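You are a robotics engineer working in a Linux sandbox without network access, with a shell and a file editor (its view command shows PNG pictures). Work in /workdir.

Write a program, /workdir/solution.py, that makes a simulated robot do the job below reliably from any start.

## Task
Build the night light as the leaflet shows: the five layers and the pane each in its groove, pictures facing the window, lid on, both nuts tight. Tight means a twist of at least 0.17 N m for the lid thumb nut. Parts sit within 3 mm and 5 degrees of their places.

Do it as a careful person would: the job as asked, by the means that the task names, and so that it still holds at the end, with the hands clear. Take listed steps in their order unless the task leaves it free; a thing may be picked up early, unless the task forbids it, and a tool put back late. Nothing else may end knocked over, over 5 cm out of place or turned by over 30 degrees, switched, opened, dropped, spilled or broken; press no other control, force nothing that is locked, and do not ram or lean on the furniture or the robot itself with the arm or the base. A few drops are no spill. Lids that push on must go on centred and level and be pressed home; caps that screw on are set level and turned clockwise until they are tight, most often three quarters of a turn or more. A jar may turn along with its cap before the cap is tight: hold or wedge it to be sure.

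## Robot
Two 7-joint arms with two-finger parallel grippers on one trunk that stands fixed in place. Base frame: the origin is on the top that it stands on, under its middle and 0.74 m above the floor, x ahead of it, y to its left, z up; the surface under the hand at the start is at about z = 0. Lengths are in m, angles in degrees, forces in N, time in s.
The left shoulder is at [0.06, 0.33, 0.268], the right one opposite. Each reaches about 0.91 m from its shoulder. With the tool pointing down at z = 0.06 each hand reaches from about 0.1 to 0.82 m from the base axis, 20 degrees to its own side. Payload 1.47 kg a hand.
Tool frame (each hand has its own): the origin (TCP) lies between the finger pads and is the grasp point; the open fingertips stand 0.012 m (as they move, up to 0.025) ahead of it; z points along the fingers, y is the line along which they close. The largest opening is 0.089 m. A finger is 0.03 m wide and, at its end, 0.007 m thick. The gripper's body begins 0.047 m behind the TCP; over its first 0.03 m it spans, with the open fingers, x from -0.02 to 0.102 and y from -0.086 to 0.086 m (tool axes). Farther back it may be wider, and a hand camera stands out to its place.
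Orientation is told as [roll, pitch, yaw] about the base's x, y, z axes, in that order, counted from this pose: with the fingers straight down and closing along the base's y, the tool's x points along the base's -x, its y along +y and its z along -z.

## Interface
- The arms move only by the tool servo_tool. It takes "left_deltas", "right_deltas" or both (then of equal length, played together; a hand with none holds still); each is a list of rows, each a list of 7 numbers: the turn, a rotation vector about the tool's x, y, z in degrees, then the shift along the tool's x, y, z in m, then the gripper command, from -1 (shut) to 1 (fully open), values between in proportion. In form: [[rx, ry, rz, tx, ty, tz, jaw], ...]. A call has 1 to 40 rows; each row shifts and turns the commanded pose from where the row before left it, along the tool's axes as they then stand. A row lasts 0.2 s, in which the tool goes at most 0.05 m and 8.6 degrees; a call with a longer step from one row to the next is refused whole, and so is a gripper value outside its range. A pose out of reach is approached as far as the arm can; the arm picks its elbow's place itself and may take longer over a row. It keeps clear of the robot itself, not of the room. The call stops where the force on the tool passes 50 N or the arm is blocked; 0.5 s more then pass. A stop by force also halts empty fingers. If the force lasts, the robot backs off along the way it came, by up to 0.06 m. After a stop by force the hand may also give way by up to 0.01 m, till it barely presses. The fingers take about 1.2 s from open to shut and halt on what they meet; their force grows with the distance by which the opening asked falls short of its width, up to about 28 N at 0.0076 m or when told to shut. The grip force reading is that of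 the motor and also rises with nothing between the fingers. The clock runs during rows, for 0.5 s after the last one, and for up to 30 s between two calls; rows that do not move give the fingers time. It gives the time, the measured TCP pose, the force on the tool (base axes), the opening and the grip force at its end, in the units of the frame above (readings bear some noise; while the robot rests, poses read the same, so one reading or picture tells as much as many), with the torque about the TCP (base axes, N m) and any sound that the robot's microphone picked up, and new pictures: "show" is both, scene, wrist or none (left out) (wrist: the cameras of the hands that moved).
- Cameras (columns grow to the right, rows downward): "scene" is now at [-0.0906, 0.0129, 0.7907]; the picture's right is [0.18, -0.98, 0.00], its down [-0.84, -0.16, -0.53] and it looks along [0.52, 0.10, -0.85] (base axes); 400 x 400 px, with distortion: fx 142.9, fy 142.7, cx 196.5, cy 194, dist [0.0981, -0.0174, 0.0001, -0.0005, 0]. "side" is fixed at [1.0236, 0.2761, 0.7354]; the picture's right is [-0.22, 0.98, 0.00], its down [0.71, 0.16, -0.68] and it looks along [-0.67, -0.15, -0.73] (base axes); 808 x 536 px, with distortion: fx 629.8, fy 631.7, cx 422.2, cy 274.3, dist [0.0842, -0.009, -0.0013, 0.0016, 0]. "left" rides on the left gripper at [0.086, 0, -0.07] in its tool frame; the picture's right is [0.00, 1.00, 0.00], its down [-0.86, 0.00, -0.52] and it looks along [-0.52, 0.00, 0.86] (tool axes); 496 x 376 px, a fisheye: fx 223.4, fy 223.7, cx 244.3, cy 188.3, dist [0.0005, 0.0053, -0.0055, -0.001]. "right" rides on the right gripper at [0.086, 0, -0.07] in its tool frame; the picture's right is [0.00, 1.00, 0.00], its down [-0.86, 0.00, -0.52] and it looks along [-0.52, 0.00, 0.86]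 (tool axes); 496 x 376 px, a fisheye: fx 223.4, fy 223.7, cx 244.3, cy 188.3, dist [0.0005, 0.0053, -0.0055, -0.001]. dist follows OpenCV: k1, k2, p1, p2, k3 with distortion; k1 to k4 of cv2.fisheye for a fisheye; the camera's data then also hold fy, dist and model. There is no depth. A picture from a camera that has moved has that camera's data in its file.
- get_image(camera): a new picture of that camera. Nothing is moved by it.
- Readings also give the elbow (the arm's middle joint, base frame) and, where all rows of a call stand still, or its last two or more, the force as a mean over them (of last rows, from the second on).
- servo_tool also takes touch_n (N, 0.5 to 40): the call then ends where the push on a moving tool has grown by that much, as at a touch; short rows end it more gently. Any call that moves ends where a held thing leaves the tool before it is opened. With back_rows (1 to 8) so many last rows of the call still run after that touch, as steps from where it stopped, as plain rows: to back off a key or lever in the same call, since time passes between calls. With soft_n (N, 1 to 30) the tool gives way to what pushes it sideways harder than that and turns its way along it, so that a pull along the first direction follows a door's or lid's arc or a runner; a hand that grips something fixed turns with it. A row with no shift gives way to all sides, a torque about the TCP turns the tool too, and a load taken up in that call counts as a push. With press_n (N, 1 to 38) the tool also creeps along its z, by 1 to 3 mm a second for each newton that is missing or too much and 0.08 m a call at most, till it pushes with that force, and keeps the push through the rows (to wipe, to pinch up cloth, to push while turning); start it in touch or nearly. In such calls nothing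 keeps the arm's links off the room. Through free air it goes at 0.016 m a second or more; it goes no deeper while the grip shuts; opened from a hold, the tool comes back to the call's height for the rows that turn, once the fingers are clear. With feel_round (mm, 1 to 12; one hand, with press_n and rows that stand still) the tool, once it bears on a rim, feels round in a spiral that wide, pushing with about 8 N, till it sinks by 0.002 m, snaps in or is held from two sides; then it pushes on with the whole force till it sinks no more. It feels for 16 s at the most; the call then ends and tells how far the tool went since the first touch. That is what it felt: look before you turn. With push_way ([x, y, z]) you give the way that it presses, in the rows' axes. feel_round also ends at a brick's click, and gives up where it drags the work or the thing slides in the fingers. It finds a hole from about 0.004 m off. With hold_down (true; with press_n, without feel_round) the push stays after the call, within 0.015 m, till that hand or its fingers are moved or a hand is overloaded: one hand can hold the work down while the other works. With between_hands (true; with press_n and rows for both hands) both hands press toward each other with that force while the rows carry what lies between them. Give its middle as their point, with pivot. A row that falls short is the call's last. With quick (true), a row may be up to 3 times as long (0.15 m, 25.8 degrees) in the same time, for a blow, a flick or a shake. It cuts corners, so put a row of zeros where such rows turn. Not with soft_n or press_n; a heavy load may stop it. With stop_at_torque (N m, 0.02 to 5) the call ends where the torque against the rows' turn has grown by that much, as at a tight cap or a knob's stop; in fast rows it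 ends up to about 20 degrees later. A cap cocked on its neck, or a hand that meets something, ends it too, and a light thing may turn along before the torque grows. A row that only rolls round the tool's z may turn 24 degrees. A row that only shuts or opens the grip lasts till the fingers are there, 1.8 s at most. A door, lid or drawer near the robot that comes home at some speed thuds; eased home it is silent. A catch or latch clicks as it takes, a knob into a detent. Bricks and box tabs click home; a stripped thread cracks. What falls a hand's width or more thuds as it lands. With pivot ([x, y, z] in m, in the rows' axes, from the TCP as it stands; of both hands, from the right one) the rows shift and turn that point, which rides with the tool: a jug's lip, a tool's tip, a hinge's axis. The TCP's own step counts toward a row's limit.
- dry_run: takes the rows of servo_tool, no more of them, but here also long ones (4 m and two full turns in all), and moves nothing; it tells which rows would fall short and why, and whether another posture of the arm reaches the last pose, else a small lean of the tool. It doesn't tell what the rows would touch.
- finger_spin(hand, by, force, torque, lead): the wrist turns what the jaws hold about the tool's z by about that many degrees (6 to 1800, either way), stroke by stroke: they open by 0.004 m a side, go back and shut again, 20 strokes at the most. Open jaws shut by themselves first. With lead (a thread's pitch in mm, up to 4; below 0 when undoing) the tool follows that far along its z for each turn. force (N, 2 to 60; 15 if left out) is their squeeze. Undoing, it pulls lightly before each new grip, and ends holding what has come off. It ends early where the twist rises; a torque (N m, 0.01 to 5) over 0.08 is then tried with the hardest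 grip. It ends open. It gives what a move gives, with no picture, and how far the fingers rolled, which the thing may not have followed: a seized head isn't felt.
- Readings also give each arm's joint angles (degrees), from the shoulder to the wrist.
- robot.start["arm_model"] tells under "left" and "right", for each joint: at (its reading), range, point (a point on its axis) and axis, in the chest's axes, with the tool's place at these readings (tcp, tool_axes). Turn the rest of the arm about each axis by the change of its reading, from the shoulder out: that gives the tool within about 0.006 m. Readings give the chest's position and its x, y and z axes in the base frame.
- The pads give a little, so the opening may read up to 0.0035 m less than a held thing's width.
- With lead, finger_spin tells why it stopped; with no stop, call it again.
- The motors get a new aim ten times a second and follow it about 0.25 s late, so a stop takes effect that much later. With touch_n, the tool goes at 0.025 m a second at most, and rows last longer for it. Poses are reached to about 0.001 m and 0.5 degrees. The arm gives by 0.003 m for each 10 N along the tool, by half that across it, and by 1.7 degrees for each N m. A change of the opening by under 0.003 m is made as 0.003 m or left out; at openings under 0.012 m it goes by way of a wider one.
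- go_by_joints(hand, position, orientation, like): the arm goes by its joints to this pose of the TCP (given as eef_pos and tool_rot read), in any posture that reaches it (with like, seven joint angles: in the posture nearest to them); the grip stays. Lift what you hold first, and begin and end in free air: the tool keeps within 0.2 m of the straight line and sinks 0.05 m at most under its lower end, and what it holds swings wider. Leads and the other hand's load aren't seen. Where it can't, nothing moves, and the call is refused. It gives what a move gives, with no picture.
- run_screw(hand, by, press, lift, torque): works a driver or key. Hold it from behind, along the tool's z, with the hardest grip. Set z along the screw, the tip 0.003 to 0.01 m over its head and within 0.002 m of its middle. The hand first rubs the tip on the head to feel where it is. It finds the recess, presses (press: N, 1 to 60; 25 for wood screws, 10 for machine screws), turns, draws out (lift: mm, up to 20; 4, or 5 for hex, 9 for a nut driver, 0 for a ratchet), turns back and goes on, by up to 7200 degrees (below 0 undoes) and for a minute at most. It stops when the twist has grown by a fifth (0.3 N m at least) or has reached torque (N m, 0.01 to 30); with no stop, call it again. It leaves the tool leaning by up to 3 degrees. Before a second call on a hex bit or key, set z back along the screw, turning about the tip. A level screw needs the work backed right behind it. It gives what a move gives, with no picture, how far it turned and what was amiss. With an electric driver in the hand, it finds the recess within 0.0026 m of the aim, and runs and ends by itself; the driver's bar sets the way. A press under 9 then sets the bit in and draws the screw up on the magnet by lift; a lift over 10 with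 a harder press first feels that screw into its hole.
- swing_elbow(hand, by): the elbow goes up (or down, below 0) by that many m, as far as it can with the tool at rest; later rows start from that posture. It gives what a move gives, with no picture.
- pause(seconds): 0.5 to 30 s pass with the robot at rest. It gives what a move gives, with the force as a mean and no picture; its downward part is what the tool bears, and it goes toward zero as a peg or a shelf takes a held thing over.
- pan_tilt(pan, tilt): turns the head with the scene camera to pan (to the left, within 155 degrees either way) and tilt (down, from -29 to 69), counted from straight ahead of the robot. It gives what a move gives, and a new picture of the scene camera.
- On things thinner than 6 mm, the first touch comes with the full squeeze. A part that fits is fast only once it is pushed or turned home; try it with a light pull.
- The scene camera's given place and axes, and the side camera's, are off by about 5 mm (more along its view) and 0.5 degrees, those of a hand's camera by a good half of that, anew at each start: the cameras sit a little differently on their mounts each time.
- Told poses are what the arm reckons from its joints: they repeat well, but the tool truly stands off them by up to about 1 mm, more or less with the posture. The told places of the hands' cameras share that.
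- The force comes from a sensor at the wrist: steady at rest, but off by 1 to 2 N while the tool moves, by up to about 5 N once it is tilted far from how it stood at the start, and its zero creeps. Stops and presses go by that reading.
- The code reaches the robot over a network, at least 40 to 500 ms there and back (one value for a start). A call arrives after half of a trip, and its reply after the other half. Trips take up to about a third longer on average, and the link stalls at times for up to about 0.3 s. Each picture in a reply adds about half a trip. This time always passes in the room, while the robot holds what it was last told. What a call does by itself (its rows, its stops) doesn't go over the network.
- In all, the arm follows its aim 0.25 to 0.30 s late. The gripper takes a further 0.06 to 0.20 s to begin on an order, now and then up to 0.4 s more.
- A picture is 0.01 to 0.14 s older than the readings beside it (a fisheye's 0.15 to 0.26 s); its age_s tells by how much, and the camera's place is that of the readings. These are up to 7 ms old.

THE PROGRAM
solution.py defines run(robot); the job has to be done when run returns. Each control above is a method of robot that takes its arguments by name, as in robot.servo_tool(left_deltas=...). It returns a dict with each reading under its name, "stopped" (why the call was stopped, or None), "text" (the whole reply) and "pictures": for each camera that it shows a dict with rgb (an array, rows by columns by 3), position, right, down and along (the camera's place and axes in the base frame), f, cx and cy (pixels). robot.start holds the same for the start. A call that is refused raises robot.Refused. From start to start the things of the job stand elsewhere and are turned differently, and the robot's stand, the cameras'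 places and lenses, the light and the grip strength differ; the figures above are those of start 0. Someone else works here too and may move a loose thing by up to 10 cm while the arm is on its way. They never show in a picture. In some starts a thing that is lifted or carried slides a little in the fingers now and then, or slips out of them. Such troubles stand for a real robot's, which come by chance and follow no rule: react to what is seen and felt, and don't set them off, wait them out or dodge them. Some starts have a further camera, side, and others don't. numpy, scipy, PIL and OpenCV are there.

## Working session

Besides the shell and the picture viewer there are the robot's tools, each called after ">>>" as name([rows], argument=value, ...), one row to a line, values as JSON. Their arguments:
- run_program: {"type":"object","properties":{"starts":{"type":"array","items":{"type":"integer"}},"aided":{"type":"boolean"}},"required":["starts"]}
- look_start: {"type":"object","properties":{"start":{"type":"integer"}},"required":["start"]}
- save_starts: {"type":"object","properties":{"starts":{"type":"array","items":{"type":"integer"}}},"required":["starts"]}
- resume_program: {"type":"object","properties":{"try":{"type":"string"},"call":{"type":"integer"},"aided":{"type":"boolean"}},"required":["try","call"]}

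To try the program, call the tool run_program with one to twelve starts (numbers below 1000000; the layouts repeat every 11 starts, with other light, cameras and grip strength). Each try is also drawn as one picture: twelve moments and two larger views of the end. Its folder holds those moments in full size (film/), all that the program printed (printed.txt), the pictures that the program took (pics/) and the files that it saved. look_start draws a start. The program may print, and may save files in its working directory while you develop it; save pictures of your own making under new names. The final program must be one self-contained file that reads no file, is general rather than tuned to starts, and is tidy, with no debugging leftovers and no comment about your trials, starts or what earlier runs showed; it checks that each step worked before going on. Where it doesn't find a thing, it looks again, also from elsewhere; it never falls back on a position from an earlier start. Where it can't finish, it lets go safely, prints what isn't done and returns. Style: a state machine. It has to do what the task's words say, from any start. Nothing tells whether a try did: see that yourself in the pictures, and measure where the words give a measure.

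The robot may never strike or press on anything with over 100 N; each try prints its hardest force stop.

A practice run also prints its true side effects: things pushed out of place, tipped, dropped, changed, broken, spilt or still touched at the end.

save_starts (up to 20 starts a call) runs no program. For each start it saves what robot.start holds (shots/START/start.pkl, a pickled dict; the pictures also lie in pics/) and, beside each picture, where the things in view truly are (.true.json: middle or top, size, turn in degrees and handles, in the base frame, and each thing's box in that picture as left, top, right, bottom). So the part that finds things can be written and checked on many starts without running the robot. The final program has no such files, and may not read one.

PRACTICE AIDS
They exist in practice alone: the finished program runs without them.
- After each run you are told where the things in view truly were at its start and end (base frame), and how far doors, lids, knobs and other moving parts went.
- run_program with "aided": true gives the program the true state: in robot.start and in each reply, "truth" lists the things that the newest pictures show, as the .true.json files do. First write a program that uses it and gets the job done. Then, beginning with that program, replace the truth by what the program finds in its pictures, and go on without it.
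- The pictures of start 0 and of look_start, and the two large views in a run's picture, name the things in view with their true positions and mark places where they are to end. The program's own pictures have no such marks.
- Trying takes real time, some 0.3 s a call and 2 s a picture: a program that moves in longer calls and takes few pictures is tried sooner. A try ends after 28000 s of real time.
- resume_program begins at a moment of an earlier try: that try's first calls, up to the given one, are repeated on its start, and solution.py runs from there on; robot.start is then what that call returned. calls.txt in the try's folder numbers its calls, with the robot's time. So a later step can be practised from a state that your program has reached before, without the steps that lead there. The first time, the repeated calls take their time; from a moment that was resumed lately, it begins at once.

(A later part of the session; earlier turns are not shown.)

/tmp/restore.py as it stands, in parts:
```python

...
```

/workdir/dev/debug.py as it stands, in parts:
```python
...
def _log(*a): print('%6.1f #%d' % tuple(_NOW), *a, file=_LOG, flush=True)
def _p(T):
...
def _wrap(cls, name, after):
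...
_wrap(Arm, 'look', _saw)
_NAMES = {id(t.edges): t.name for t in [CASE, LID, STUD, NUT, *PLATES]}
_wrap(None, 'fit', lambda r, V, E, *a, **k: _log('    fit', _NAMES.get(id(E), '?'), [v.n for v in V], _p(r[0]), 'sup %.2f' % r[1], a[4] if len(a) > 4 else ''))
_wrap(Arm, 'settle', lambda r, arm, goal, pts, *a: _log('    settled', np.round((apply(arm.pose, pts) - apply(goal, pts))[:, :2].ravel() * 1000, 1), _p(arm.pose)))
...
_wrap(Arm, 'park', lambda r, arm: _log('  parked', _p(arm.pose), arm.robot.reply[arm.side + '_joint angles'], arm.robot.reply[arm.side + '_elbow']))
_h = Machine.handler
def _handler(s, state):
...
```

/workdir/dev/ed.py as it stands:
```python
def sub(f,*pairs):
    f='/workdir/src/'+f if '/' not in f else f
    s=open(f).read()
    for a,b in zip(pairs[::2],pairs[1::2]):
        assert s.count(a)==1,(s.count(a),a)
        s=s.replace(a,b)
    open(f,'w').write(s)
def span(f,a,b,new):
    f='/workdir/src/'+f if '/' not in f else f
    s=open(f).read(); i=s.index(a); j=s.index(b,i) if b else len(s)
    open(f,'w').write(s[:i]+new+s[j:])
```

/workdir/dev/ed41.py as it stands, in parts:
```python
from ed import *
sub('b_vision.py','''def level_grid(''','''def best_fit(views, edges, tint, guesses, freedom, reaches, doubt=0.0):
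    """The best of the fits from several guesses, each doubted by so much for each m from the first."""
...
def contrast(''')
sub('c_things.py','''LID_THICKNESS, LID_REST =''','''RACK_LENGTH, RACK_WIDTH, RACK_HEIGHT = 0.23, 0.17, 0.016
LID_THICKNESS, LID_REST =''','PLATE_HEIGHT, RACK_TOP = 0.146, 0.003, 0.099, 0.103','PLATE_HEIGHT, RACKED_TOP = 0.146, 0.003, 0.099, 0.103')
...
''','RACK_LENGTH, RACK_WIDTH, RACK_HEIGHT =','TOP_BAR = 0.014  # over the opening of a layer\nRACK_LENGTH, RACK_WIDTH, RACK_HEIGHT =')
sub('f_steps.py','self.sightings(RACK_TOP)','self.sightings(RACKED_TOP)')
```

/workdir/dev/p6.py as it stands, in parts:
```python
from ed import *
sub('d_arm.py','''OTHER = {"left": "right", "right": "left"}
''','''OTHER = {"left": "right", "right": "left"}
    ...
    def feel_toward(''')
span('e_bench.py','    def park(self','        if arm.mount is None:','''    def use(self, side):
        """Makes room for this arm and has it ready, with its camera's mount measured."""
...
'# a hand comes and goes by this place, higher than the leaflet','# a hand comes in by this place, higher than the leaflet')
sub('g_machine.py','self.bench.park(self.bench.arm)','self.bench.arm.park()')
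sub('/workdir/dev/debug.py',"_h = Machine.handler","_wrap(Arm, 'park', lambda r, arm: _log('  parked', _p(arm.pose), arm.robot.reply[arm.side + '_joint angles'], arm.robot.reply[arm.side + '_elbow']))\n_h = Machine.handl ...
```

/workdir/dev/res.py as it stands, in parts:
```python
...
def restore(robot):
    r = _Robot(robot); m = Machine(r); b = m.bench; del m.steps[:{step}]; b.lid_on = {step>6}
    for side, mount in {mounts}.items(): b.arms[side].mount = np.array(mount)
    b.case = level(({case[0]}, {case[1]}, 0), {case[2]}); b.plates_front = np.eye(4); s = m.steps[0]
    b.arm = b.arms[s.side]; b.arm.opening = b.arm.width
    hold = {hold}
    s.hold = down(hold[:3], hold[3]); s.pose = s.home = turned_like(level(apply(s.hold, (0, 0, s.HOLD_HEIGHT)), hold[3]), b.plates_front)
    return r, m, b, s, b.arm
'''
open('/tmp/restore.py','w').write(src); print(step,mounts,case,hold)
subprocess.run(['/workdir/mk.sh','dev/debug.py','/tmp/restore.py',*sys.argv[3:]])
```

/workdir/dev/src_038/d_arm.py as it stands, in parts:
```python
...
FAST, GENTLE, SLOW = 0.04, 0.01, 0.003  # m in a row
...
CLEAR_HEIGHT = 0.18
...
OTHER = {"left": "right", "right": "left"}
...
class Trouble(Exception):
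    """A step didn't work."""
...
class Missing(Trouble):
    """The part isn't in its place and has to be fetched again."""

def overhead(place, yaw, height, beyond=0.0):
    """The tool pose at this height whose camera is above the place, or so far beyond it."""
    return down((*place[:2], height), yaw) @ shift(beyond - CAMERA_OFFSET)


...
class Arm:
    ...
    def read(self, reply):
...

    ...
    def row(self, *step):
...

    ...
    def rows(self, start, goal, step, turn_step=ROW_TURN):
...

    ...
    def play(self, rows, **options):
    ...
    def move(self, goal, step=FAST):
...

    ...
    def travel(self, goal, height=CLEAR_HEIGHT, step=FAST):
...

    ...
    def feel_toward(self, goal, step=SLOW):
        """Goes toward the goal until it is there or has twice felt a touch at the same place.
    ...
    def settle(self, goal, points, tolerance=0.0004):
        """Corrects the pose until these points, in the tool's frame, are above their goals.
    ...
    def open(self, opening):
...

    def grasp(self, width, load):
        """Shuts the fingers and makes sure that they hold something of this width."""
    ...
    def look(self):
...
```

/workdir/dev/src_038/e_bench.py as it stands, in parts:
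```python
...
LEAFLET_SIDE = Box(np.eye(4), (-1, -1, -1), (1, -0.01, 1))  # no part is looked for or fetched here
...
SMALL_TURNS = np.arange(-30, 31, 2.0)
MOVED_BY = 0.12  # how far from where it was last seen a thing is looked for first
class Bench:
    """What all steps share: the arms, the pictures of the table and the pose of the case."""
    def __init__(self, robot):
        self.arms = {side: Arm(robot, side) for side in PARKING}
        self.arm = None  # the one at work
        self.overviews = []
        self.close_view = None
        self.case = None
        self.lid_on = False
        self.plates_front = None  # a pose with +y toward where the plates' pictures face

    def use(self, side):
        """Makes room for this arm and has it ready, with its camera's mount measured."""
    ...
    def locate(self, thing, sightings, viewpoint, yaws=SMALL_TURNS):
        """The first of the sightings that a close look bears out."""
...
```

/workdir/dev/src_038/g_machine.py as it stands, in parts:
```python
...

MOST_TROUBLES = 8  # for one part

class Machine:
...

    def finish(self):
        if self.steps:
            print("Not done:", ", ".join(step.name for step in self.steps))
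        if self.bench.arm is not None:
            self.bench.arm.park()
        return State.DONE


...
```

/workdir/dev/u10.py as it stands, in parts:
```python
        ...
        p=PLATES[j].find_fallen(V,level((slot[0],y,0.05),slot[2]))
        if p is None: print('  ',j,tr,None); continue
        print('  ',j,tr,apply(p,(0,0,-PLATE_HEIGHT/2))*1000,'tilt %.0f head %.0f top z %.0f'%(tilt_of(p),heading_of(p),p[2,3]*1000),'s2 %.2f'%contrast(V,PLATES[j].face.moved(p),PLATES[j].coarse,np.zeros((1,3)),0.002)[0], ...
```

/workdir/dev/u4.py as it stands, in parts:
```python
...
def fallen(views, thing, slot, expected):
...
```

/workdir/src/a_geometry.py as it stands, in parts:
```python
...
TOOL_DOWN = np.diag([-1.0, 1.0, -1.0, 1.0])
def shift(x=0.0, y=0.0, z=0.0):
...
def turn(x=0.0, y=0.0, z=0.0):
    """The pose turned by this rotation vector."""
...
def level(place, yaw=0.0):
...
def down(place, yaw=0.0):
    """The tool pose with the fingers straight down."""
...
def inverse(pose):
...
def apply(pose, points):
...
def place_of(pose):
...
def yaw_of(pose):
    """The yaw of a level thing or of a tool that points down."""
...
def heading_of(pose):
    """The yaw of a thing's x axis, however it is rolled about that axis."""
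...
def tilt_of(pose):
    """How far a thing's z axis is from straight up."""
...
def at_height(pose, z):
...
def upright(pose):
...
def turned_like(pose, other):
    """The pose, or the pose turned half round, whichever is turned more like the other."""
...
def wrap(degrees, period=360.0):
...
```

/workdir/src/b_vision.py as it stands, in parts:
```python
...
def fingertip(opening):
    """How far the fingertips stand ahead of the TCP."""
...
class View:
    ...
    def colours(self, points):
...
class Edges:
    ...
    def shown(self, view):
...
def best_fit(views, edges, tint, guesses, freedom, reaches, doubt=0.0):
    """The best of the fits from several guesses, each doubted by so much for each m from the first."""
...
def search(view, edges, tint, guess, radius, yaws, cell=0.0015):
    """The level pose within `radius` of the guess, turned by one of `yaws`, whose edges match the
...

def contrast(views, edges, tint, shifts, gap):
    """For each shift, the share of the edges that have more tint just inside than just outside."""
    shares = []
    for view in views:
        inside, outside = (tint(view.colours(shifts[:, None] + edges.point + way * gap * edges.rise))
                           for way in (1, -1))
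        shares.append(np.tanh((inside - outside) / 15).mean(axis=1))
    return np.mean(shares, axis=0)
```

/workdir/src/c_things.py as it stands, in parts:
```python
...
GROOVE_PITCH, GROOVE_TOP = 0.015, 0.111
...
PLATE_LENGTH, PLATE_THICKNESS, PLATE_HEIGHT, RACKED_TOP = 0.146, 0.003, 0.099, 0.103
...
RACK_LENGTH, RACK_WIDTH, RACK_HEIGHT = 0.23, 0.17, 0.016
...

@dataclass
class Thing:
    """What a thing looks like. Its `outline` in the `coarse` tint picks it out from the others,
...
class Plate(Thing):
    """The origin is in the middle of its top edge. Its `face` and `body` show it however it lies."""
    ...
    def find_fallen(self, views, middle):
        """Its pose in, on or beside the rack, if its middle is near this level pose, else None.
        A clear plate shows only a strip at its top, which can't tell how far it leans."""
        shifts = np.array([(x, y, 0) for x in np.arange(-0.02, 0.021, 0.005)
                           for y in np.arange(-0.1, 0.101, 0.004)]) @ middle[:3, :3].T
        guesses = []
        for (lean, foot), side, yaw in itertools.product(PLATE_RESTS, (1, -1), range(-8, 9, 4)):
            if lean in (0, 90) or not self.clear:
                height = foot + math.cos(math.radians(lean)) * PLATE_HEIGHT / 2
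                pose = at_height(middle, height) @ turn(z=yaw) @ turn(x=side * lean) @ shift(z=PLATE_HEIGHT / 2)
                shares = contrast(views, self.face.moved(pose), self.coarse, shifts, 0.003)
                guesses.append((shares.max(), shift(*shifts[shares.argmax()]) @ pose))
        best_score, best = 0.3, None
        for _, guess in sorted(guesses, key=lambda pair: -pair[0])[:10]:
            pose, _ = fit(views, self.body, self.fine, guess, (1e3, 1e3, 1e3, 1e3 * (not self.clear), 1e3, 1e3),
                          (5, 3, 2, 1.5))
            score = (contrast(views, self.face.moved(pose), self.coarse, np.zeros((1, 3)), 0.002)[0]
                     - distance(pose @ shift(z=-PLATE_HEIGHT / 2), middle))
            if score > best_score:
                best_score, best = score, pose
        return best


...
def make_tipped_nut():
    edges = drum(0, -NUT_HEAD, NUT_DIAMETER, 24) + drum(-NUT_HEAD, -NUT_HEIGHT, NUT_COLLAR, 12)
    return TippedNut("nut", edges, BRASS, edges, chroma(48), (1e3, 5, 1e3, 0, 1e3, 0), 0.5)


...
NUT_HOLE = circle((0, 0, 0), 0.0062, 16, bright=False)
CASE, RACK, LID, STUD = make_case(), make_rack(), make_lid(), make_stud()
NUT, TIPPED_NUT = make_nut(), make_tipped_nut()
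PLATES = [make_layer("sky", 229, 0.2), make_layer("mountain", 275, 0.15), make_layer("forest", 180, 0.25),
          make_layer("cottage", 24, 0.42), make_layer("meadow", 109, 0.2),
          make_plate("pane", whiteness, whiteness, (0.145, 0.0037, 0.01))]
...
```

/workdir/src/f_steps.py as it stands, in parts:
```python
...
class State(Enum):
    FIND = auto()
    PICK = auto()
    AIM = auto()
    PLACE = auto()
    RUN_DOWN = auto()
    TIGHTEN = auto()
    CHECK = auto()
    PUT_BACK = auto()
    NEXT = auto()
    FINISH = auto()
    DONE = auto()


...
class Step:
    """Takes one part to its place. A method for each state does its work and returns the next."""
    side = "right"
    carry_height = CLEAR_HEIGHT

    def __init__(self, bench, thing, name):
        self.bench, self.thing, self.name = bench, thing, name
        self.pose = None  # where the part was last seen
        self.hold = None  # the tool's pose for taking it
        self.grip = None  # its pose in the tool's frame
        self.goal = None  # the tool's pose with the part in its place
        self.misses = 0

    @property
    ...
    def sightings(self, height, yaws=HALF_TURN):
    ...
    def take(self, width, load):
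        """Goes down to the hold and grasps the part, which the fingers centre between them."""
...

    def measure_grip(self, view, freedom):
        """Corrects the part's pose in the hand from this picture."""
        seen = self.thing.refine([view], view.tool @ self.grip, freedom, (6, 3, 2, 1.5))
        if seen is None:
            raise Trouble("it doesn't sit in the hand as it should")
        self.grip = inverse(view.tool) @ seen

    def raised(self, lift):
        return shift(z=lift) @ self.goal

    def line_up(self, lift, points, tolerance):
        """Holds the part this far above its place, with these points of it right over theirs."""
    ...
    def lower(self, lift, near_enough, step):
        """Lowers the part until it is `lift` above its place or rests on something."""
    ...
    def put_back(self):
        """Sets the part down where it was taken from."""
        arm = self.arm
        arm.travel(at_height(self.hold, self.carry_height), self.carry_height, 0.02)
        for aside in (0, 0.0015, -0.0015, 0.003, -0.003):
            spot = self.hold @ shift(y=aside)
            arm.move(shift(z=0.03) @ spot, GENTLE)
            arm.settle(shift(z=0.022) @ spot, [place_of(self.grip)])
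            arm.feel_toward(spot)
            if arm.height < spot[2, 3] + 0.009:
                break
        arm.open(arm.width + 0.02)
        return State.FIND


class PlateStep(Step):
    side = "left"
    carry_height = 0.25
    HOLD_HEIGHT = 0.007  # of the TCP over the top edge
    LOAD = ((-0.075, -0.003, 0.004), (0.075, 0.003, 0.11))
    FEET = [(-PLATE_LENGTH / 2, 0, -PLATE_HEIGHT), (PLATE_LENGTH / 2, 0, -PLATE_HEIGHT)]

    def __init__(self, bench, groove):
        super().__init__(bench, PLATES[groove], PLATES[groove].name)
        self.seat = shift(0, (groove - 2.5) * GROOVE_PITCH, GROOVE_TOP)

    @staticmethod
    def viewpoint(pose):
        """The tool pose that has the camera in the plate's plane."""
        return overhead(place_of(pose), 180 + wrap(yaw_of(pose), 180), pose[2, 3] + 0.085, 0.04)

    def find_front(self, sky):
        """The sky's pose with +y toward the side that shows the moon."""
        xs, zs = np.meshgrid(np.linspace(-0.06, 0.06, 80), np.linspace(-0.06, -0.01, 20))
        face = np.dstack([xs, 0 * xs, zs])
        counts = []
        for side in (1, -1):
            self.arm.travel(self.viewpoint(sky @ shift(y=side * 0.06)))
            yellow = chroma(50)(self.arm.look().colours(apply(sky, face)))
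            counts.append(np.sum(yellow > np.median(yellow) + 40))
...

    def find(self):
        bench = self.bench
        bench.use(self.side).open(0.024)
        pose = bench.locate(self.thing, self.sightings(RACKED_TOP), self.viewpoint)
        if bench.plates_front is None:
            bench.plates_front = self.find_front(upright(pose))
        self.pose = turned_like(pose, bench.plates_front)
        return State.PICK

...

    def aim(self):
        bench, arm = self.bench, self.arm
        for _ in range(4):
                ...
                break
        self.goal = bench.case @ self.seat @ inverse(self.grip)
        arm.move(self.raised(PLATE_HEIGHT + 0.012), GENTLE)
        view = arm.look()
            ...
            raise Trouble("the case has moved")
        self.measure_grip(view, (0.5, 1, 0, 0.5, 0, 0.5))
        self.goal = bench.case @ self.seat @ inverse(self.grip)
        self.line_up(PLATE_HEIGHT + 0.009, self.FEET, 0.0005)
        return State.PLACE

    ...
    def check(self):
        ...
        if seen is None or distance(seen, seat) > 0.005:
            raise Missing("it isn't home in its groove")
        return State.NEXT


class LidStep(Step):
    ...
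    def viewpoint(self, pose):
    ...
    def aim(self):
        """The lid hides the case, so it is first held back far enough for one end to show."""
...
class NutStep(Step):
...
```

```bash
cd /workdir/dev && cat > ed42.py <<'EOF'
from ed import *
span('b_vision.py','def contrast(',None,'''def contrast(views, edges, tint, shifts, gap):
    """For each shift, the share of the edges that have more tint just inside than outside."""
    shares = []
    for view in views:
        inside, *outside = (tint(view.colours(shifts[:, None] + edges.point + way * edges.rise))
                            for way in (gap, -gap, -0.008))
        shares.append(np.tanh((inside - np.maximum(*outside)) / 15).mean(axis=1))
    return np.mean(shares, axis=0)
''')
EOF
python ed42.py && sed -i "s/if p is None: print('  ',j,tr,None); continue/if p is None:\n            if tr and tr[0][0][0]>0.55: print('  ',j,tr,None)\n            continue/" u10.py && python u10.py
```

```text
030_start118
   1 [([0.665, -0.051, 0.01], -177.0, 99)] [666.07 -50.67  10.77] tilt 100 head 3 top z 2 s2 0.94 5.8 s
   2 [([0.646, 0.206, 0.054], -176.0, 0)] [645.84 208.65  54.52] tilt 3 head 4 top z 104 s2 0.47 5.6 s
   3 [([0.658, 0.055, 0.054], -176.0, 0)] [657.52  55.9   54.17] tilt 1 head 4 top z 104 s2 0.59 5.9 s
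   4 [([0.649, 0.168, 0.054], -176.0, 0)] [649.03 170.09  54.01] tilt 2 head 4 top z 103 s2 0.63 6.1 s
   5 [([0.655, 0.093, 0.054], -176.0, 0)] [655.17  92.74  54.49] tilt 0 head 4 top z 104 s2 0.76 1.1 s
031_start104
   5 [([0.657, 0.14, 0.018], 179.0, 90)] [657.4  138.42  17.09] tilt 90 head -1 top z 17 s2 0.85 0.9 s
032_start102
   2 [([0.669, 0.197, 0.06], -179.0, 30)] [668.57 196.78  59.84] tilt 30 head 1 top z 103 s2 0.89 5.6 s
   3 [([0.671, 0.062, 0.054], -179.0, 0)] [671.09  60.25  54.03] tilt 2 head 1 top z 104 s2 0.52 5.1 s
   4 [([0.669, 0.173, 0.054], -179.0, 4)] None
   5 [([0.671, 0.1, 0.054], -179.0, 0)] [680.9  183.87  16.77] tilt 90 head 1 top z 17 s2 0.83 0.9 s
033_start103
   4 [([0.675, 0.162, 0.018], 179.0, 90)] [674.22 162.89  16.9 ] tilt 89 head -0 top z 18 s2 0.98 5.1 s
   5 [([0.67, 0.097, 0.054], -180.0, 0)] [669.8   97.54  55.53] tilt 0 head -0 top z 105 s2 0.63 0.9 s
038_start108
   4 [([0.671, 0.134, 0.045], 180.0, 53)] [669.74 133.74  45.01] tilt 53 head -0 top z 75 s2 0.88 5.0 s
   5 [([0.67, 0.093, 0.054], 180.0, 4)] [669.16  90.21  54.4 ] tilt 0 head -0 top z 104 s2 0.42 0.8 s
```

```bash
cd /workdir/dev && cat > ed43.py <<'EOF'
from ed import *
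sub('c_things.py','(1e3, 5, 1e3, 0, 1e3, 0), 0.5)','(1e3, 0, 1e3, 0, 1e3, 0), 0.5)')
sub('d_arm.py','''def overhead(''','''class Hopeless(Trouble):
    """The job can't be finished."""


def overhead(''')
sub('e_bench.py','''        self.lid_on = False
''','''        self.racked = list(PLATES)
        self.lid_on = False
''')
sub('f_steps.py','''    PICK = auto()
''','''    RIGHT = auto()
    POSTPONE = auto()
    PICK = auto()
    REGRIP = auto()
''','''    carry_height = CLEAR_HEIGHT
''','''    carry_height = CLEAR_HEIGHT
    afresh = State.PUT_BACK  # where it goes on when the part has missed its place again and again
''','''        self.hold = None  # the tool's pose for taking it
''','''        self.fallen = None  # how it lies if it has fallen over
        self.hold = None  # the tool's pose for taking it
''')
span('f_steps.py','    def measure_grip(','    def raised(','''    def measure_grip(self, view, freedom, slides=((0, 0, 0),)):
        """Corrects the part's pose in the hand from this picture. It may have made one of the slides."""
        thing, guesses = self.thing, [view.tool @ self.grip @ shift(*slide) for slide in slides]
        seen, support = best_fit([view], thing.edges, thing.fine, guesses, freedom, (6, 3, 2, 1.5), doubt=8)
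        if support < thing.least_support:
            raise Trouble("it doesn't sit in the hand as it should")
        self.grip = inverse(view.tool) @ seen

''')
span('f_steps.py','''        arm.travel(at_height(self.hold, self.carry_height), self.carry_height, 0.02)
        for aside''','''            arm.move(shift(z=0.03) @ spot''','''        hold = self.pose @ inverse(self.grip)
        arm.travel(at_height(hold, self.carry_height), self.carry_height, 0.02)
        for aside in (0, 0.0015, -0.0015, 0.003, -0.003):
            spot = hold @ shift(y=aside)
''')
span('f_steps.py','class PlateStep(','    @staticmethod','''class PlateStep(Step):
    side = "left"
    carry_height = 0.25
    afresh = State.REGRIP
    HOLD_HEIGHT = 0.007  # of the TCP over the top edge
    LOAD = ((-0.075, -0.003, 0.004), (0.075, 0.003, 0.11))
    IN_HAND = (0.5, 1, 0, 0.5, 0, 0.5)  # its freedom between the fingers
    FEET = [(-PLATE_LENGTH / 2, 0, -PLATE_HEIGHT), (PLATE_LENGTH / 2, 0, -PLATE_HEIGHT)]

    def __init__(self, bench, groove):
        super().__init__(bench, PLATES[groove], PLATES[groove].name)
        self.seat = shift(0, (groove - 2.5) * GROOVE_PITCH, GROOVE_TOP)
        self.middle = None  # where its middle is expected if it falls
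        self.survey = []  # pictures of it as it has fallen
        self.turning_place = None  # where to lay it over while it is held by its foot

''')
span('f_steps.py','''    def find(self):
        bench = self.bench
        bench.use(self.side).open(0.024)''','''    def aim(self):''','''    def hold_over(self, top, height=HOLD_HEIGHT):
        return down(apply(top, (0, 0, height)), yaw_of(self.viewpoint(top)))

    def find(self):
        """A plate that has fallen back into its slot may lean a little. It is then taken above the
        slot as before, so that the fingers right it."""
        bench = self.bench
        bench.use(self.side).open(0.024)
        if self.middle is not None and self.has_fallen_over():
            return State.RIGHT
        pose = bench.locate(self.thing, self.sightings(RACKED_TOP), self.viewpoint)
        if bench.plates_front is None:
            bench.plates_front = self.find_front(upright(pose))
        pose = turned_like(pose, bench.plates_front)
        lean = 0 if self.middle is None else (inverse(self.pose) @ pose)[1, 3]
        self.pose = pose @ shift(y=-lean) if abs(lean) < 0.009 else pose
        return State.PICK

    def has_fallen_over(self):
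        arm = self.arm
        arm.travel(self.viewpoint(self.pose))
        self.survey = [arm.look()]
        if self.thing.find(self.survey[0], self.pose, 0.01, [-2, 0, 2]) is not None:
            return False
        x, y, _ = place_of(self.middle)
        for aside in (0.08, -0.08):
            arm.travel(overhead((x, max(y + aside, LEAFLET_SIDE.high[1] + 0.04)), 180, 0.2, 0.04))
            self.survey.append(arm.look())
        self.fallen = self.thing.find_fallen(self.survey, self.middle)
        return self.fallen is not None and (tilt_of(self.fallen) > 8 or self.fallen[2, 3] > RACKED_TOP + 0.008)

    def right(self):
        """One move toward having a fallen plate in the hand. One that lies is drawn out over the
        rack's left end, where a finger can get under it."""
        self.middle = level(apply(self.fallen, (0, 0, -PLATE_HEIGHT / 2)), wrap(heading_of(self.fallen), 180))
        if self.fallen[2, 3] > RACKED_TOP - 0.019:
            return self.take_leaning()
        end, neighbour = self.rack_end()
        top, foot = apply(inverse(end) @ self.fallen, [(0, 0, 0), (0, 0, -PLATE_HEIGHT)])
        inner, outer = sorted((top, foot), key=lambda edge: edge[1])
        x, y, _ = (top + foot) / 2
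        if inner[1] > 0 or outer[1] < -RACK_LENGTH:
            raise Hopeless("it lies flat on the table")
        if neighbour > y:
            return State.POSTPONE
        if outer[1] < -0.012:
            return self.drag(end @ shift(*outer + 0.19 * (inner - outer)), -x, -outer[1])
        if outer[1] < 0.016 or abs(outer[2] - inner[2]) > 0.005:
            overhang = max(0.025, neighbour + 0.006 + PLATE_HEIGHT)
            return self.drag(end @ shift(*inner + 0.19 * (outer - inner)), -x, overhang - outer[1])
        self.turning_place = end @ shift(y=-0.009) if outer is foot else None
        return self.scoop(at_height(self.middle, RACK_HEIGHT) @ shift(y=-PLATE_HEIGHT / 2))

    def rack_end(self):
        """The pose of the rack's left end, and the y from there of the nearest standing plate."""
        guesses = [search(view, RACK.outline, RACK.coarse, level((*self.pose[:2, 3], RACK_HEIGHT)),
                          MOVED_BY, SMALL_TURNS) for view in self.survey]
        rack, support = best_fit(self.survey, RACK.edges, RACK.fine, guesses, RACK.freedom, (5, 3, 2, 1.5))
        if support < RACK.least_support:
            raise Trouble("the rack isn't to be seen")
        standing = [plate.find(view, at_height(rack, RACKED_TOP), MOVED_BY, [-2, 0, 2])
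                    for plate in self.bench.racked if plate is not self.thing for view in self.survey]
        end = rack @ shift(y=RACK_LENGTH / 2)
        return end, max(((inverse(end) @ pose)[1, 3] for pose in standing if pose is not None), default=-1)

    def take_leaning(self):
        """Pinched to the neighbour that it leans on, it comes upright. As it stands higher than that
        one, it can then be taken alone."""
        arm = self.arm
        top = level(apply(self.fallen, (0, 0, -0.006)), heading_of(self.fallen))
        hold = self.hold_over(at_height(top, self.fallen[2, 3]), 0.01)
        arm.open(0.034)
        arm.travel(shift(z=0.04) @ hold)
        if not arm.feel_toward(hold):
            raise Trouble("the fingers met something on their way down")
        arm.open(0.0)
        if arm.width > 1.5 * PLATE_THICKNESS:
            arm.move(shift(z=0.009) @ hold, SLOW)
            arm.open(arm.width + 0.004)
            arm.open(0.024)
            arm.move(at_height(hold, RACKED_TOP + 0.002 + fingertip(0.0)), SLOW)
        arm.grasp(PLATE_THICKNESS, self.LOAD)
        arm.move(shift(z=0.03) @ arm.aim, GENTLE)
        return State.REGRIP

    def drag(self, spot, x, y):
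        """Presses on the plate at this level pose, and draws it along that pose's x and y."""
        arm = self.arm
        press = spot @ shift(z=fingertip(0.0)) @ turn(z=270) @ TOOL_DOWN
        way = shift(*spot[:3, :3] @ (x, y, 0))
        arm.open(0.0)
        arm.travel(shift(z=0.035) @ press)
        arm.feel_toward(shift(z=-0.004) @ press)
        arm.play([arm.row()] * 10 + arm.rows(arm.aim, way @ arm.aim, 0.005), press_n=4)
        arm.aim, self.middle = arm.pose, way @ self.middle
        return State.FIND

    def scoop(self, hinge):
        """Pinches the edge that stands out, and swings the plate up about the opposite one."""
        def hold(degrees):
            edge = hinge @ turn(x=degrees) @ shift(y=PLATE_HEIGHT) @ turn(x=-degrees)
            return edge @ turn(x=-40) @ turn(z=180) @ TOOL_DOWN @ shift(0, 0.015, 0.009 - fingertip(0.03))

        arm = self.arm
        arm.open(0.03)
        arm.travel(shift(0, 0.018, 0.04) @ hold(0))
        if not (arm.feel_toward(shift(y=0.018) @ hold(0)) and arm.feel_toward(hold(0))):
            raise Trouble("the fingers met something on their way under it")
        arm.open(0.0)
        for degrees in range(10, 51, 10):
            arm.move(hold(degrees), 0.005)
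        arm.grasp(PLATE_THICKNESS, self.LOAD)
        arm.move(shift(z=0.03) @ arm.aim, GENTLE)
        return State.REGRIP

    def regrip(self):
        """Stands the plate on the rack beside its slot, which sets it upright, and takes it anew.
        One that is held by its foot is laid over instead, with its top toward the rack's end."""
        arm = self.arm
        foot = at_height(self.pose @ shift(y=0.011) if self.turning_place is None else self.turning_place,
                         RACK_HEIGHT)
        top = foot @ shift(z=PLATE_HEIGHT)
        hold, self.middle = self.hold_over(top), foot @ shift(z=PLATE_HEIGHT / 2)
        arm.travel(shift(z=0.03) @ hold, self.carry_height, 0.02)
        arm.feel_toward(shift(z=-0.01) @ hold)
        if self.turning_place is not None:
            self.turning_place, self.middle = None, foot @ shift(y=-PLATE_HEIGHT / 2)
            arm.open(0.02)
            for lean in range(0, 41, 10):
                arm.move(self.hold_over(foot @ turn(x=lean) @ shift(z=PLATE_HEIGHT) @ turn(x=-lean), 0.013), 0.005)
            return State.FIND
        arm.open(0.008)
        arm.move(hold, SLOW)
        arm.grasp(PLATE_THICKNESS, self.LOAD)
        self.grip = inverse(hold) @ top
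        self.measure_grip(arm.look(), self.IN_HAND, [(x / 1000, 0, 0) for x in (0, 3, -3, 6, -6, 9, -9)])
        arm.move(at_height(hold, self.carry_height), GENTLE)
        return State.AIM

    def pick(self):
        arm = self.arm
        self.hold, self.middle = self.hold_over(self.pose), self.pose @ shift(z=-PLATE_HEIGHT / 2)
        arm.travel(shift(z=0.03) @ self.hold)
        arm.settle(shift(z=0.024) @ self.hold, [(-0.07, 0, 0.1), (0.07, 0, 0.1)], 0.0006)
        self.take(PLATE_THICKNESS, self.LOAD)
        arm.move(at_height(self.hold, self.carry_height), GENTLE)
        return State.AIM

''')
sub('f_steps.py','''        arm.move(self.raised(PLATE_HEIGHT + 0.012), GENTLE)''','''        arm.move(self.raised(PLATE_HEIGHT + 0.018), GENTLE)''',
'''self.measure_grip(view, (0.5, 1, 0, 0.5, 0, 0.5))''','''self.measure_grip(view, self.IN_HAND, [(0, 0, z) for z in (0, -0.007, -0.014)])''',
'''self.line_up(PLATE_HEIGHT + 0.009,''','''self.line_up(PLATE_HEIGHT + 0.011,''',
'''            raise Missing("it isn't home in its groove")
''','''            raise Missing("it isn't home in its groove")
        bench.racked.remove(self.thing)
''')
sub('c_things.py','@dataclass\nclass Thing:','@dataclass(eq=False)\nclass Thing:','@dataclass\nclass Plate(','@dataclass(eq=False)\nclass Plate(')
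span('g_machine.py','MOST_TROUBLES =','    def finish(','''MOST_TROUBLES, MOST_RIGHTINGS = 8, 14  # for one part


class Machine:
    def __init__(self, robot):
        self.robot = robot
        self.bench = Bench(robot)
        self.steps = [PlateStep(self.bench, groove) for groove in range(len(PLATES))]
        self.steps += [LidStep(self.bench), NutStep(self.bench, 1, "first nut"),
                       NutStep(self.bench, -1, "second nut")]
        self.troubles = self.rightings = 0

    def run(self):
        state = State.FIND
        while state is not State.DONE:
            self.rightings += state is State.RIGHT
            try:
                state = self.handler(state)()
            except (Trouble, self.robot.Refused) as trouble:
                state = self.recover(state, trouble)
            if state is State.FIND and (self.troubles > MOST_TROUBLES or self.rightings > MOST_RIGHTINGS):
                state = State.FINISH

    def handler(self, state):
        owner = self if state in (State.POSTPONE, State.NEXT, State.FINISH) else self.steps[0]
        return getattr(owner, state.name.lower())

    def recover(self, state, trouble):
        """The state to go on from after this trouble."""
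        if state is State.FINISH:
            return State.DONE
        step, arm = self.steps[0], self.bench.arm
        print(f"{step.name}, {state.name}: {trouble}")
        self.troubles += 1
        if isinstance(trouble, OutOfReach):
            step.side = OTHER[step.side]
        if isinstance(trouble, CaseLost):
            arm.mount = None
        holding = arm is not None and arm.load is not None
        if isinstance(trouble, Hopeless) or self.troubles > MOST_TROUBLES + 3 * holding:
            return State.FINISH
        if not holding:
            lost = isinstance(trouble, Missing) or state.value < State.AIM.value or state is State.PUT_BACK
            return State.FIND if lost else State.CHECK
        if state in (State.RIGHT, State.REGRIP):
            return step.afresh
        if isinstance(trouble, (OutOfReach, CaseLost)) or self.troubles > MOST_TROUBLES or state is State.PUT_BACK:
            return State.PUT_BACK
        return State.AIM if self.troubles % 3 else step.afresh

    def postpone(self):
        """A fallen plate has to wait until the others are out of its way."""
        print(f"The {self.steps[0].name} has fallen behind other plates, so these go in first.")
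        self.steps.insert(len(self.bench.racked) - 1, self.steps.pop(0))
        return self.begin()

    def next(self):
        self.steps.pop(0)
        return self.begin()

    def begin(self):
        self.troubles = self.rightings = 0
        return State.FIND if self.steps else State.FINISH

''')
EOF
python ed43.py && cd .. && python - <<'EOF'
import re
s=open('dev/res.py').read()
s=s.replace("    return r, m, b, s, b.arm","    s.middle = s.pose @ shift(z=-PLATE_HEIGHT / 2); del b.racked[:{step}]\n    if {step} > 6: s.pose = level(apply(s.hold, (0, 0, s.HOLD_HEIGHT)))\n    return r, m, b, s, b.arm")
open('dev/res.py','w').write(s)
s=open('dev/debug.py').read()
s=s.replace("_h = Machine.handler","""_wrap(Plate, 'find_fallen', lambda r, p, V, mid: _log('  FALLEN', None if r is None else (np.round(apply(r, (0, 0, -PLATE_HEIGHT / 2)) * 1000, 1), 'tilt %.0f head %.0f top' % (tilt_of(r), heading_of(r)), np.round(place_of(r) * 1000))))
_wrap(PlateStep, 'rack_end', lambda r, s: _log('  END', _p(r[0]), 'neighbour %.3f' % r[1]))
_wrap(PlateStep, 'drag', lambda r, s, spot, x, y: _log('  DRAGGED', _p(spot), '%.3f %.3f' % (x, y)))
_h = Machine.handler""")
s=s.replace("_wrap(None, 'fit', lambda r, V, E, *a, **k: _log(","_wrap(None, 'fit', lambda r, V, E, *a, **k: id(E) in _NAMES and _log(").replace("[CASE, LID, STUD, NUT, *PLATES]}","[CASE, LID, STUD, NUT, RACK, *PLATES]}; _NAMES[id(NUT_HOLE)] = 'hole'")
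open('dev/debug.py','w').write(s)
EOF
cat > dev/e24.py <<'EOF'

def run(robot):
    r, m, b, s, arm = restore(robot)
    n = len(m.steps); nxt = Machine.next
    def stop_after(mm):
        st = nxt(mm); return State.DONE if s not in mm.steps else st
    Machine.next = stop_after
    m.run(); _log('END cpu %.0f' % _tm.process_time())
EOF
python dev/res.py 029_start102 112 dev/e24.py
```

```text
2 {'left': [0.99, 0.28, 2.0, -0.32, -0.14, -0.09]} (0.462, 0.12830000000000003, 18.3) [0.6677000000000001, 0.21380000000000002, 0.1105, -179.1]
```

>>> resume_program(try="029_start102", call=112, aided=true)

```text
start 102: the program ran to its end; ended at 239 s after 47 calls; force stops 0; side effects: none; picture: runs/040_start102/film.png
truly, at the start (base frame, m): night light case middle [0.462, 0.128, 0.066], turned -162.0 degrees; sky layer middle [0.67, 0.138, 0.054], turned -179.0 degrees; mountain layer middle [0.672, 0.024, 0.054], turned -179.0 degrees; forest layer middle [0.668, 0.214, 0.054], turned -179.0 degrees; cottage layer middle [0.671, 0.062, 0.054], turned -179.0 degrees; meadow layer middle [0.669, 0.176, 0.054], turned -179.0 degrees; night light pane middle [0.671, 0.1, 0.054], turned -179.0 degrees; lamp lid middle [0.24, 0.124, 0.03], turned -174.0 degrees; lid thumb nut middle [0.268, 0.238, 0.013], turned 96.0 degrees; lid thumb nut middle [0.189, 0.229, 0.013], turned 96.0 degrees; night light leaflet middle [0.422, -0.156, 0.133], turned -175.0 degrees; lamp lid board middle [0.235, 0.169, 0.008], turned -174.0 degrees
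truly, at the end (base frame, m): night light case middle [0.462, 0.128, 0.066], turned -162.0 degrees; sky layer middle [0.475, 0.093, 0.062], turned -162.0 degrees; mountain layer middle [0.47, 0.108, 0.062], turned -162.0 degrees; forest layer middle [0.465, 0.121, 0.062], turned -162.0 degrees; cottage layer middle [0.671, 0.06, 0.054], turned -179.0 degrees; meadow layer middle [0.667, 0.172, 0.054], turned -179.0 degrees; night light pane middle [0.67, 0.098, 0.054], turned -179.0 degrees; lamp lid middle [0.24, 0.124, 0.03], turned -174.0 degrees; lid thumb nut middle [0.268, 0.238, 0.013], turned 96.0 degrees; lid thumb nut middle [0.189, 0.229, 0.013], turned 96.0 degrees; lamp lid board middle [0.235, 0.169, 0.008], turned -174.0 degrees; night light leaflet middle [0.422, -0.156, 0.133], turned -175.0 degrees; layer rack middle [0.67, 0.117, 0.008], turned -179.0 degrees
```

```bash
cd /workdir && grep -v "fit rack\|fit forest\|fit case" runs/040_start102/log.txt | cut -c1-150 | tail -n +12
```

```text
   0.0 #0       TRUTH night light leaflet (0.422, -0.156, 0.133) -175.0 0
   0.0 #0 forest layer FIND
 163.5 #1     jaws 0.024 0.0237 T -0.01
 164.6 #2       TRUTH lamp lid board (0.235, 0.169, 0.008) -174.0 0
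 165.7 #4   look 1 left [621.  213.2 188.4] y-178.9 r[0. 0.]
 168.5 #7   look 2 left [621.2 293.8 200.2] y-180.0 r[0.1 0. ]
 170.5 #8       TRUTH yellow t-shirt (0.846, -0.152, 0.023) None None
 171.6 #10   look 3 left [621.7 133.9 200. ] y-180.0 r[0.1 0. ]
 171.6 #10   FALLEN (array([668.6, 196.8,  59.7]), 'tilt 30 head 1 top', array([669., 172., 103.]))
 171.6 #10 forest layer RIGHT
 177.7 #11     jaws 0.034 0.0336 T -0.01
 183.4 #14     felt True [668.9 174.9 112.1] y-178.9 r[-0.1 -0.2] goal z 112.5
 189.1 #15       TRUTH forest layer (0.67, 0.194, 0.06) -179.0 23
 189.1 #15       TRUTH cottage layer (0.671, 0.061, 0.054) -179.0 0
 189.1 #15       TRUTH meadow layer (0.669, 0.174, 0.054) -179.0 2
 189.1 #15       TRUTH night light pane (0.671, 0.099, 0.054) -179.0 0
 189.1 #15       TRUTH layer rack (0.67, 0.118, 0.008) -179.0 0
 189.1 #15     jaws 0.0 0.0102 T -0.02
 191.2 #16       TRUTH forest layer (0.669, 0.177, 0.069) -179.0 1
 191.2 #16       TRUTH cottage layer (0.671, 0.06, 0.054) -179.0 0
 191.2 #16       TRUTH meadow layer (0.669, 0.174, 0.063) -179.0 1
 191.2 #16       TRUTH night light pane (0.67, 0.098, 0.054) -179.0 0
 191.2 #16       TRUTH layer rack (0.67, 0.117, 0.008) -179.0 0
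 193.1 #17       TRUTH forest layer (0.67, 0.177, 0.066) -179.0 0
 193.1 #17       TRUTH meadow layer (0.667, 0.174, 0.054) -179.0 0
 193.1 #17     jaws 0.010100000000000001 0.0096 T -0.01
 194.4 #18     jaws 0.024 0.0243 T -0.02
 197.5 #20       TRUTH forest layer (0.67, 0.176, 0.066) -179.0 1
 197.5 #20       TRUTH meadow layer (0.667, 0.173, 0.054) -179.0 1
 197.5 #20     jaws 0.0 0.0029 T -0.02
 198.8 #21       TRUTH forest layer (0.669, 0.176, 0.095) -179.0 0
 198.8 #21       TRUTH meadow layer (0.667, 0.172, 0.054) -179.0 3
 198.8 #21 forest layer REGRIP
 200.5 #22       TRUTH forest layer (0.669, 0.175, 0.185) -179.0 0
 201.8 #23       TRUTH forest layer (0.667, 0.225, 0.186) -179.0 0
 203.5 #24       TRUTH forest layer (0.668, 0.225, 0.088) -179.0 0
 206.2 #25     stop [0.6676, 0.2245, 0.1292] [0.1, 0.1, -178.9] F [-0.4, 0.1, 0.1] [0.0, -0.1, 0.0] w 0.0029 J7 -0.3 stopped in row 10 (left hand): th
 206.2 #25       TRUTH forest layer (0.668, 0.225, 0.066) -179.0 0
 207.4 #26     stop [0.6679, 0.2245, 0.1293] [0.1, 0.0, -178.9] F [-1.0, 0.3, 0.3] [-0.01, -0.15, 0.0] w 0.0029 J7 -0.3 stopped in row 2 (left hand): 
 207.4 #26       TRUTH forest layer (0.669, 0.225, 0.066) -179.0 0
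 207.4 #26     felt False [667.9 224.5 129.3] y-178.9 r[0.  0.1] goal z 112.0
 208.9 #27     jaws 0.008 0.008 T -0.01
 211.5 #29     jaws 0.0 0.0029 T -0.01
 212.6 #31   look 4 left [666.7 224.5 121.7] y-179.4 r[0.1 0.1]
 212.6 #31     grip [-0.01 -0.16  7.  ] [ 0.22  0.   -0.06]
 216.3 #32       TRUTH forest layer (0.668, 0.225, 0.193) -179.0 0
 216.3 #32 forest layer AIM
 219.4 #33       TRUTH forest layer (0.465, 0.122, 0.193) -162.0 0
 220.6 #35   look 5 left [463.4 122.  249.1] y-161.9 r[0.1 0.3]
 222.0 #36       TRUTH forest layer (0.465, 0.122, 0.178) -162.0 0
 223.1 #38   look 6 left [463.2 121.6 234.1] y-161.9 r[0.1 0.3]
 223.1 #38     grip [ 0.38 -0.29  7.  ] [ 0.28  0.   -0.16]
 224.7 #39       TRUTH forest layer (0.464, 0.122, 0.171) -162.0 0
 226.6 #40       TRUTH forest layer (0.465, 0.122, 0.172) -161.0 0
 228.3 #41       TRUTH forest layer (0.466, 0.121, 0.171) -162.0 0
 228.3 #41     settled [-0.  -0.1  0.  -0.3] [463.6 120.8 227.4] y-161.6 r[0.1 0.4]
 228.3 #41 forest layer PLACE
 233.0 #42       TRUTH forest layer (0.466, 0.121, 0.073) -162.0 0
 233.0 #42     felt True [463.7 120.4 129.2] y-161.5 r[0.1 0.4] goal z 130.0
 234.5 #43       TRUTH forest layer (0.465, 0.121, 0.062) -162.0 0
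 234.5 #43     jaws 0.008 0.008 T -0.01
 234.5 #43 forest layer CHECK
 238.2 #47   look 7 left [420.2 105.9 195.4] y-161.5 r[0.1 0. ]
 238.2 #47 forest layer NEXT
 238.2 #47 END cpu 5
```

```bash
cd /workdir/dev && python - <<'EOF'
from ed import *
sub('f_steps.py','''        foot = at_height(self.pose @ shift(y=0.011) if self.turning_place is None else self.turning_place,
                         RACK_HEIGHT)
''','''        inward = math.copysign(0.011, (inverse(self.pose) @ self.bench.plates_front)[1, 3])
        foot = at_height(self.pose @ shift(y=inward) if self.turning_place is None else self.turning_place,
                         RACK_HEIGHT)
''')
s=open('res.py').read().replace("b.plates_front = np.eye(4)","b.plates_front = shift(0.66, 0.135, 0.103)"); open('res.py','w').write(s)
EOF
cat > lg.py <<'EOF'
"""lg.py RUN name [from] : compact log: states, with the last truth of the named thing before each"""
import sys,re,glob
f=sorted(glob.glob('/workdir/runs/%s*/log.txt'%sys.argv[1]))[0]; name=sys.argv[2]; lo=int(sys.argv[3]) if len(sys.argv)>3 else 0; hi=int(sys.argv[4]) if len(sys.argv)>4 else 1e9
last={}; shown={}
for l in open(f):
    m=re.match(r'\s*\S+ #(\d+) (.*)',l)
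    if not m: continue
    n,t=int(m.group(1)),m.group(2)
    k=re.search(r'TRUTH .*(%s|rack)[a-z ]*(\(.*)'%name,t)
    if k: last[k.group(1)]=k.group(2)
    if not lo<=n<=hi: continue
    if t[0]!=' ' and (name in t or 'TROUBLE' in t or 'END' in t) or re.match(r'\s*(FALLEN|END|DRAGGED|NUT|short)',t):
        new=' '.join('%s%s'%(k[:4],v) for k,v in last.items() if shown.get(k)!=v); shown=dict(last)
        print('#%d'%n,re.sub(r'array|\s\s+',' ',t.strip())[:120],'|',new)
EOF
cd .. && python dev/res.py 029_start103 175 dev/e24.py
```

```text
4 {'left': [0.1, 1.66, 0.45, -0.46, -0.12, -0.06]} (0.45330000000000004, 0.1323, -29.9) [0.6702, 0.1729, 0.11009999999999999, -179.9]
```

>>> resume_program(try="029_start103", call=175, aided=true)

```text
start 103: the program ran to its end; ended at 539 s after 134 calls; force stops 0; side effects: none; picture: runs/041_start103/film.png
truly, at the start (base frame, m): night light case middle [0.453, 0.132, 0.066], turned 150.0 degrees; sky layer middle [0.67, 0.134, 0.054], turned -180.0 degrees; mountain layer middle [0.67, 0.02, 0.054], turned -180.0 degrees; forest layer middle [0.67, 0.21, 0.054], turned -180.0 degrees; cottage layer middle [0.67, 0.058, 0.054], turned -180.0 degrees; meadow layer middle [0.67, 0.172, 0.054], turned -180.0 degrees; night light pane middle [0.67, 0.096, 0.054], turned -180.0 degrees; lamp lid middle [0.206, 0.102, 0.03], turned -171.0 degrees; lid thumb nut middle [0.228, 0.217, 0.013], turned 99.0 degrees; lid thumb nut middle [0.149, 0.204, 0.013], turned 99.0 degrees; night light leaflet middle [0.423, -0.164, 0.133], turned -179.0 degrees; lamp lid board middle [0.199, 0.147, 0.008], turned -171.0 degrees
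truly, at the end (base frame, m): night light case middle [0.453, 0.132, 0.066], turned 150.0 degrees; sky layer middle [0.435, 0.099, 0.062], turned 150.0 degrees; mountain layer middle [0.442, 0.112, 0.062], turned 150.0 degrees; forest layer middle [0.449, 0.125, 0.062], turned 150.0 degrees; cottage layer middle [0.457, 0.139, 0.062], turned 150.0 degrees; meadow layer middle [0.465, 0.151, 0.062], turned 150.0 degrees; night light pane middle [0.67, 0.097, 0.054], turned -180.0 degrees; lamp lid middle [0.206, 0.102, 0.03], turned -171.0 degrees; lid thumb nut middle [0.228, 0.217, 0.013], turned 99.0 degrees; lid thumb nut middle [0.149, 0.204, 0.013], turned 99.0 degrees; lamp lid board middle [0.199, 0.147, 0.008], turned -171.0 degrees; layer rack middle [0.67, 0.115, 0.008], turned -180.0 degrees; night light leaflet middle [0.423, -0.164, 0.133], turned -179.0 degrees
```

```bash
cd /workdir && python dev/lg.py 041 meadow
```

```text
#0 meadow layer FIND | mead(0.675, 0.162, 0.018) 179.0 90 rack(0.67, 0.115, 0.008) -180.0 0
#10 FALLEN ( ([674.2, 162.6, 17.1]), 'tilt 90 head -0 top',  ([674., 113., 17.])) | 
#10 meadow layer RIGHT | 
#10 END [669.8 231.4 16. ] y0.1 r[0. 0.] neighbour -0.134 | 
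#16 DRAGGED [674.4 193.3 16.9] y0.1 r[0. 0.] -0.004 0.019 | mead(0.672, 0.177, 0.018) 179.0 90
#16 meadow layer FIND | 
#27 FALLEN ( ([666.2, 178.7, 17.1]), 'tilt 90 head -0 top',  ([666., 129., 17.])) | mead(0.667, 0.178, 0.018) 180.0 90
#27 meadow layer RIGHT | 
#27 END [669.8 231. 16. ] y0.1 r[0. 0.] neighbour -0.134 | 
#33 DRAGGED [666.2 148. 17. ] y0.1 r[0. 0.] 0.004 0.028 | mead(0.67, 0.198, 0.018) 180.0 90
#33 meadow layer FIND | 
#44 FALLEN ( ([672.9, 199.2, 17.2]), 'tilt 90 head 0 top',  ([673., 150., 17.])) | mead(0.673, 0.198, 0.018) -180.0 90
#44 meadow layer RIGHT | 
#44 END [669.8 231.1 16. ] y0.1 r[0. 0.] neighbour -0.134 | 
#57 meadow layer REGRIP | mead(0.673, 0.173, 0.097) 180.0 140
#68 meadow layer FIND | mead(0.668, 0.194, 0.018) -170.0 90
#79 FALLEN ( ([667. , 195.5, 17. ]), 'tilt 89 head 9 top',  ([659., 244., 18.])) | 
#79 meadow layer RIGHT | 
#79 END [669.8 231.3 16. ] y0.1 r[0. 0.] neighbour -0.134 | 
#85 DRAGGED [672.1 165.2 16.6] y0.1 r[0. 0.] 0.003 0.012 | mead(0.67, 0.203, 0.018) -170.0 90
#85 meadow layer FIND | 
#96 FALLEN ( ([672.2, 204.7, 17.1]), 'tilt 89 head 10 top',  ([664., 253., 18.])) | mead(0.673, 0.204, 0.018) -170.0 90
#96 meadow layer RIGHT | 
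#96 END [669.7 231.2 16. ] y0.1 r[0. 0.] neighbour -0.134 | 
#109 meadow layer REGRIP | mead(0.676, 0.174, 0.092) -171.0 40
#120 meadow layer AIM | mead(0.671, 0.161, 0.193) 180.0 0
#128 meadow layer PLACE | mead(0.464, 0.152, 0.173) 150.0 1
#130 meadow layer CHECK | mead(0.465, 0.151, 0.062) 150.0 0
#134 meadow layer NEXT | 
#134 END cpu 31 | 
```

```bash
cd /workdir && sed -i 's/range(-8, 9, 4))/range(-16, 17, 4))/' src/c_things.py && python dev/res.py 029_start108 243 dev/e24.py
```

```text
4 {'left': [2.84, 0.73, 3.55, 0.07, -0.03, -0.27]} (0.45039999999999997, 0.11090000000000001, -24.9) [0.6688, 0.1718, 0.1098, 179.8]
```

>>> resume_program(try="029_start108", call=243, aided=true)

```text
start 108: the program ran to its end; ended at 859 s after 255 calls; force stops 0; side effects: none; picture: runs/042_start108/film.png
truly, at the start (base frame, m): night light case middle [0.451, 0.111, 0.066], turned 155.0 degrees; sky layer middle [0.67, 0.134, 0.054], turned -180.0 degrees; mountain layer middle [0.67, 0.02, 0.054], turned -180.0 degrees; forest layer middle [0.67, 0.21, 0.054], turned -180.0 degrees; cottage layer middle [0.67, 0.058, 0.054], turned -180.0 degrees; meadow layer middle [0.67, 0.172, 0.054], turned -180.0 degrees; night light pane middle [0.67, 0.096, 0.054], turned -180.0 degrees; lamp lid middle [0.183, 0.108, 0.03], turned 173.0 degrees; lid thumb nut middle [0.237, 0.212, 0.013], turned 83.0 degrees; lid thumb nut middle [0.158, 0.222, 0.013], turned 83.0 degrees; night light leaflet middle [0.307, -0.126, 0.133], turned 178.0 degrees; lamp lid board middle [0.189, 0.152, 0.008], turned 173.0 degrees
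truly, at the end (base frame, m): night light case middle [0.451, 0.111, 0.066], turned 155.0 degrees; sky layer middle [0.436, 0.078, 0.062], turned 155.0 degrees; mountain layer middle [0.442, 0.09, 0.062], turned 155.0 degrees; forest layer middle [0.448, 0.105, 0.062], turned 155.0 degrees; cottage layer middle [0.454, 0.118, 0.062], turned 155.0 degrees; meadow layer middle [0.675, 0.156, 0.045], turned 179.0 degrees; night light pane middle [0.672, 0.116, 0.054], turned 179.0 degrees; lamp lid middle [0.183, 0.108, 0.03], turned 173.0 degrees; lid thumb nut middle [0.237, 0.212, 0.013], turned 83.0 degrees; lid thumb nut middle [0.158, 0.222, 0.013], turned 83.0 degrees; night light leaflet middle [0.307, -0.126, 0.133], turned 178.0 degrees
Not done: meadow layer, pane, lid, first nut, second nut
```

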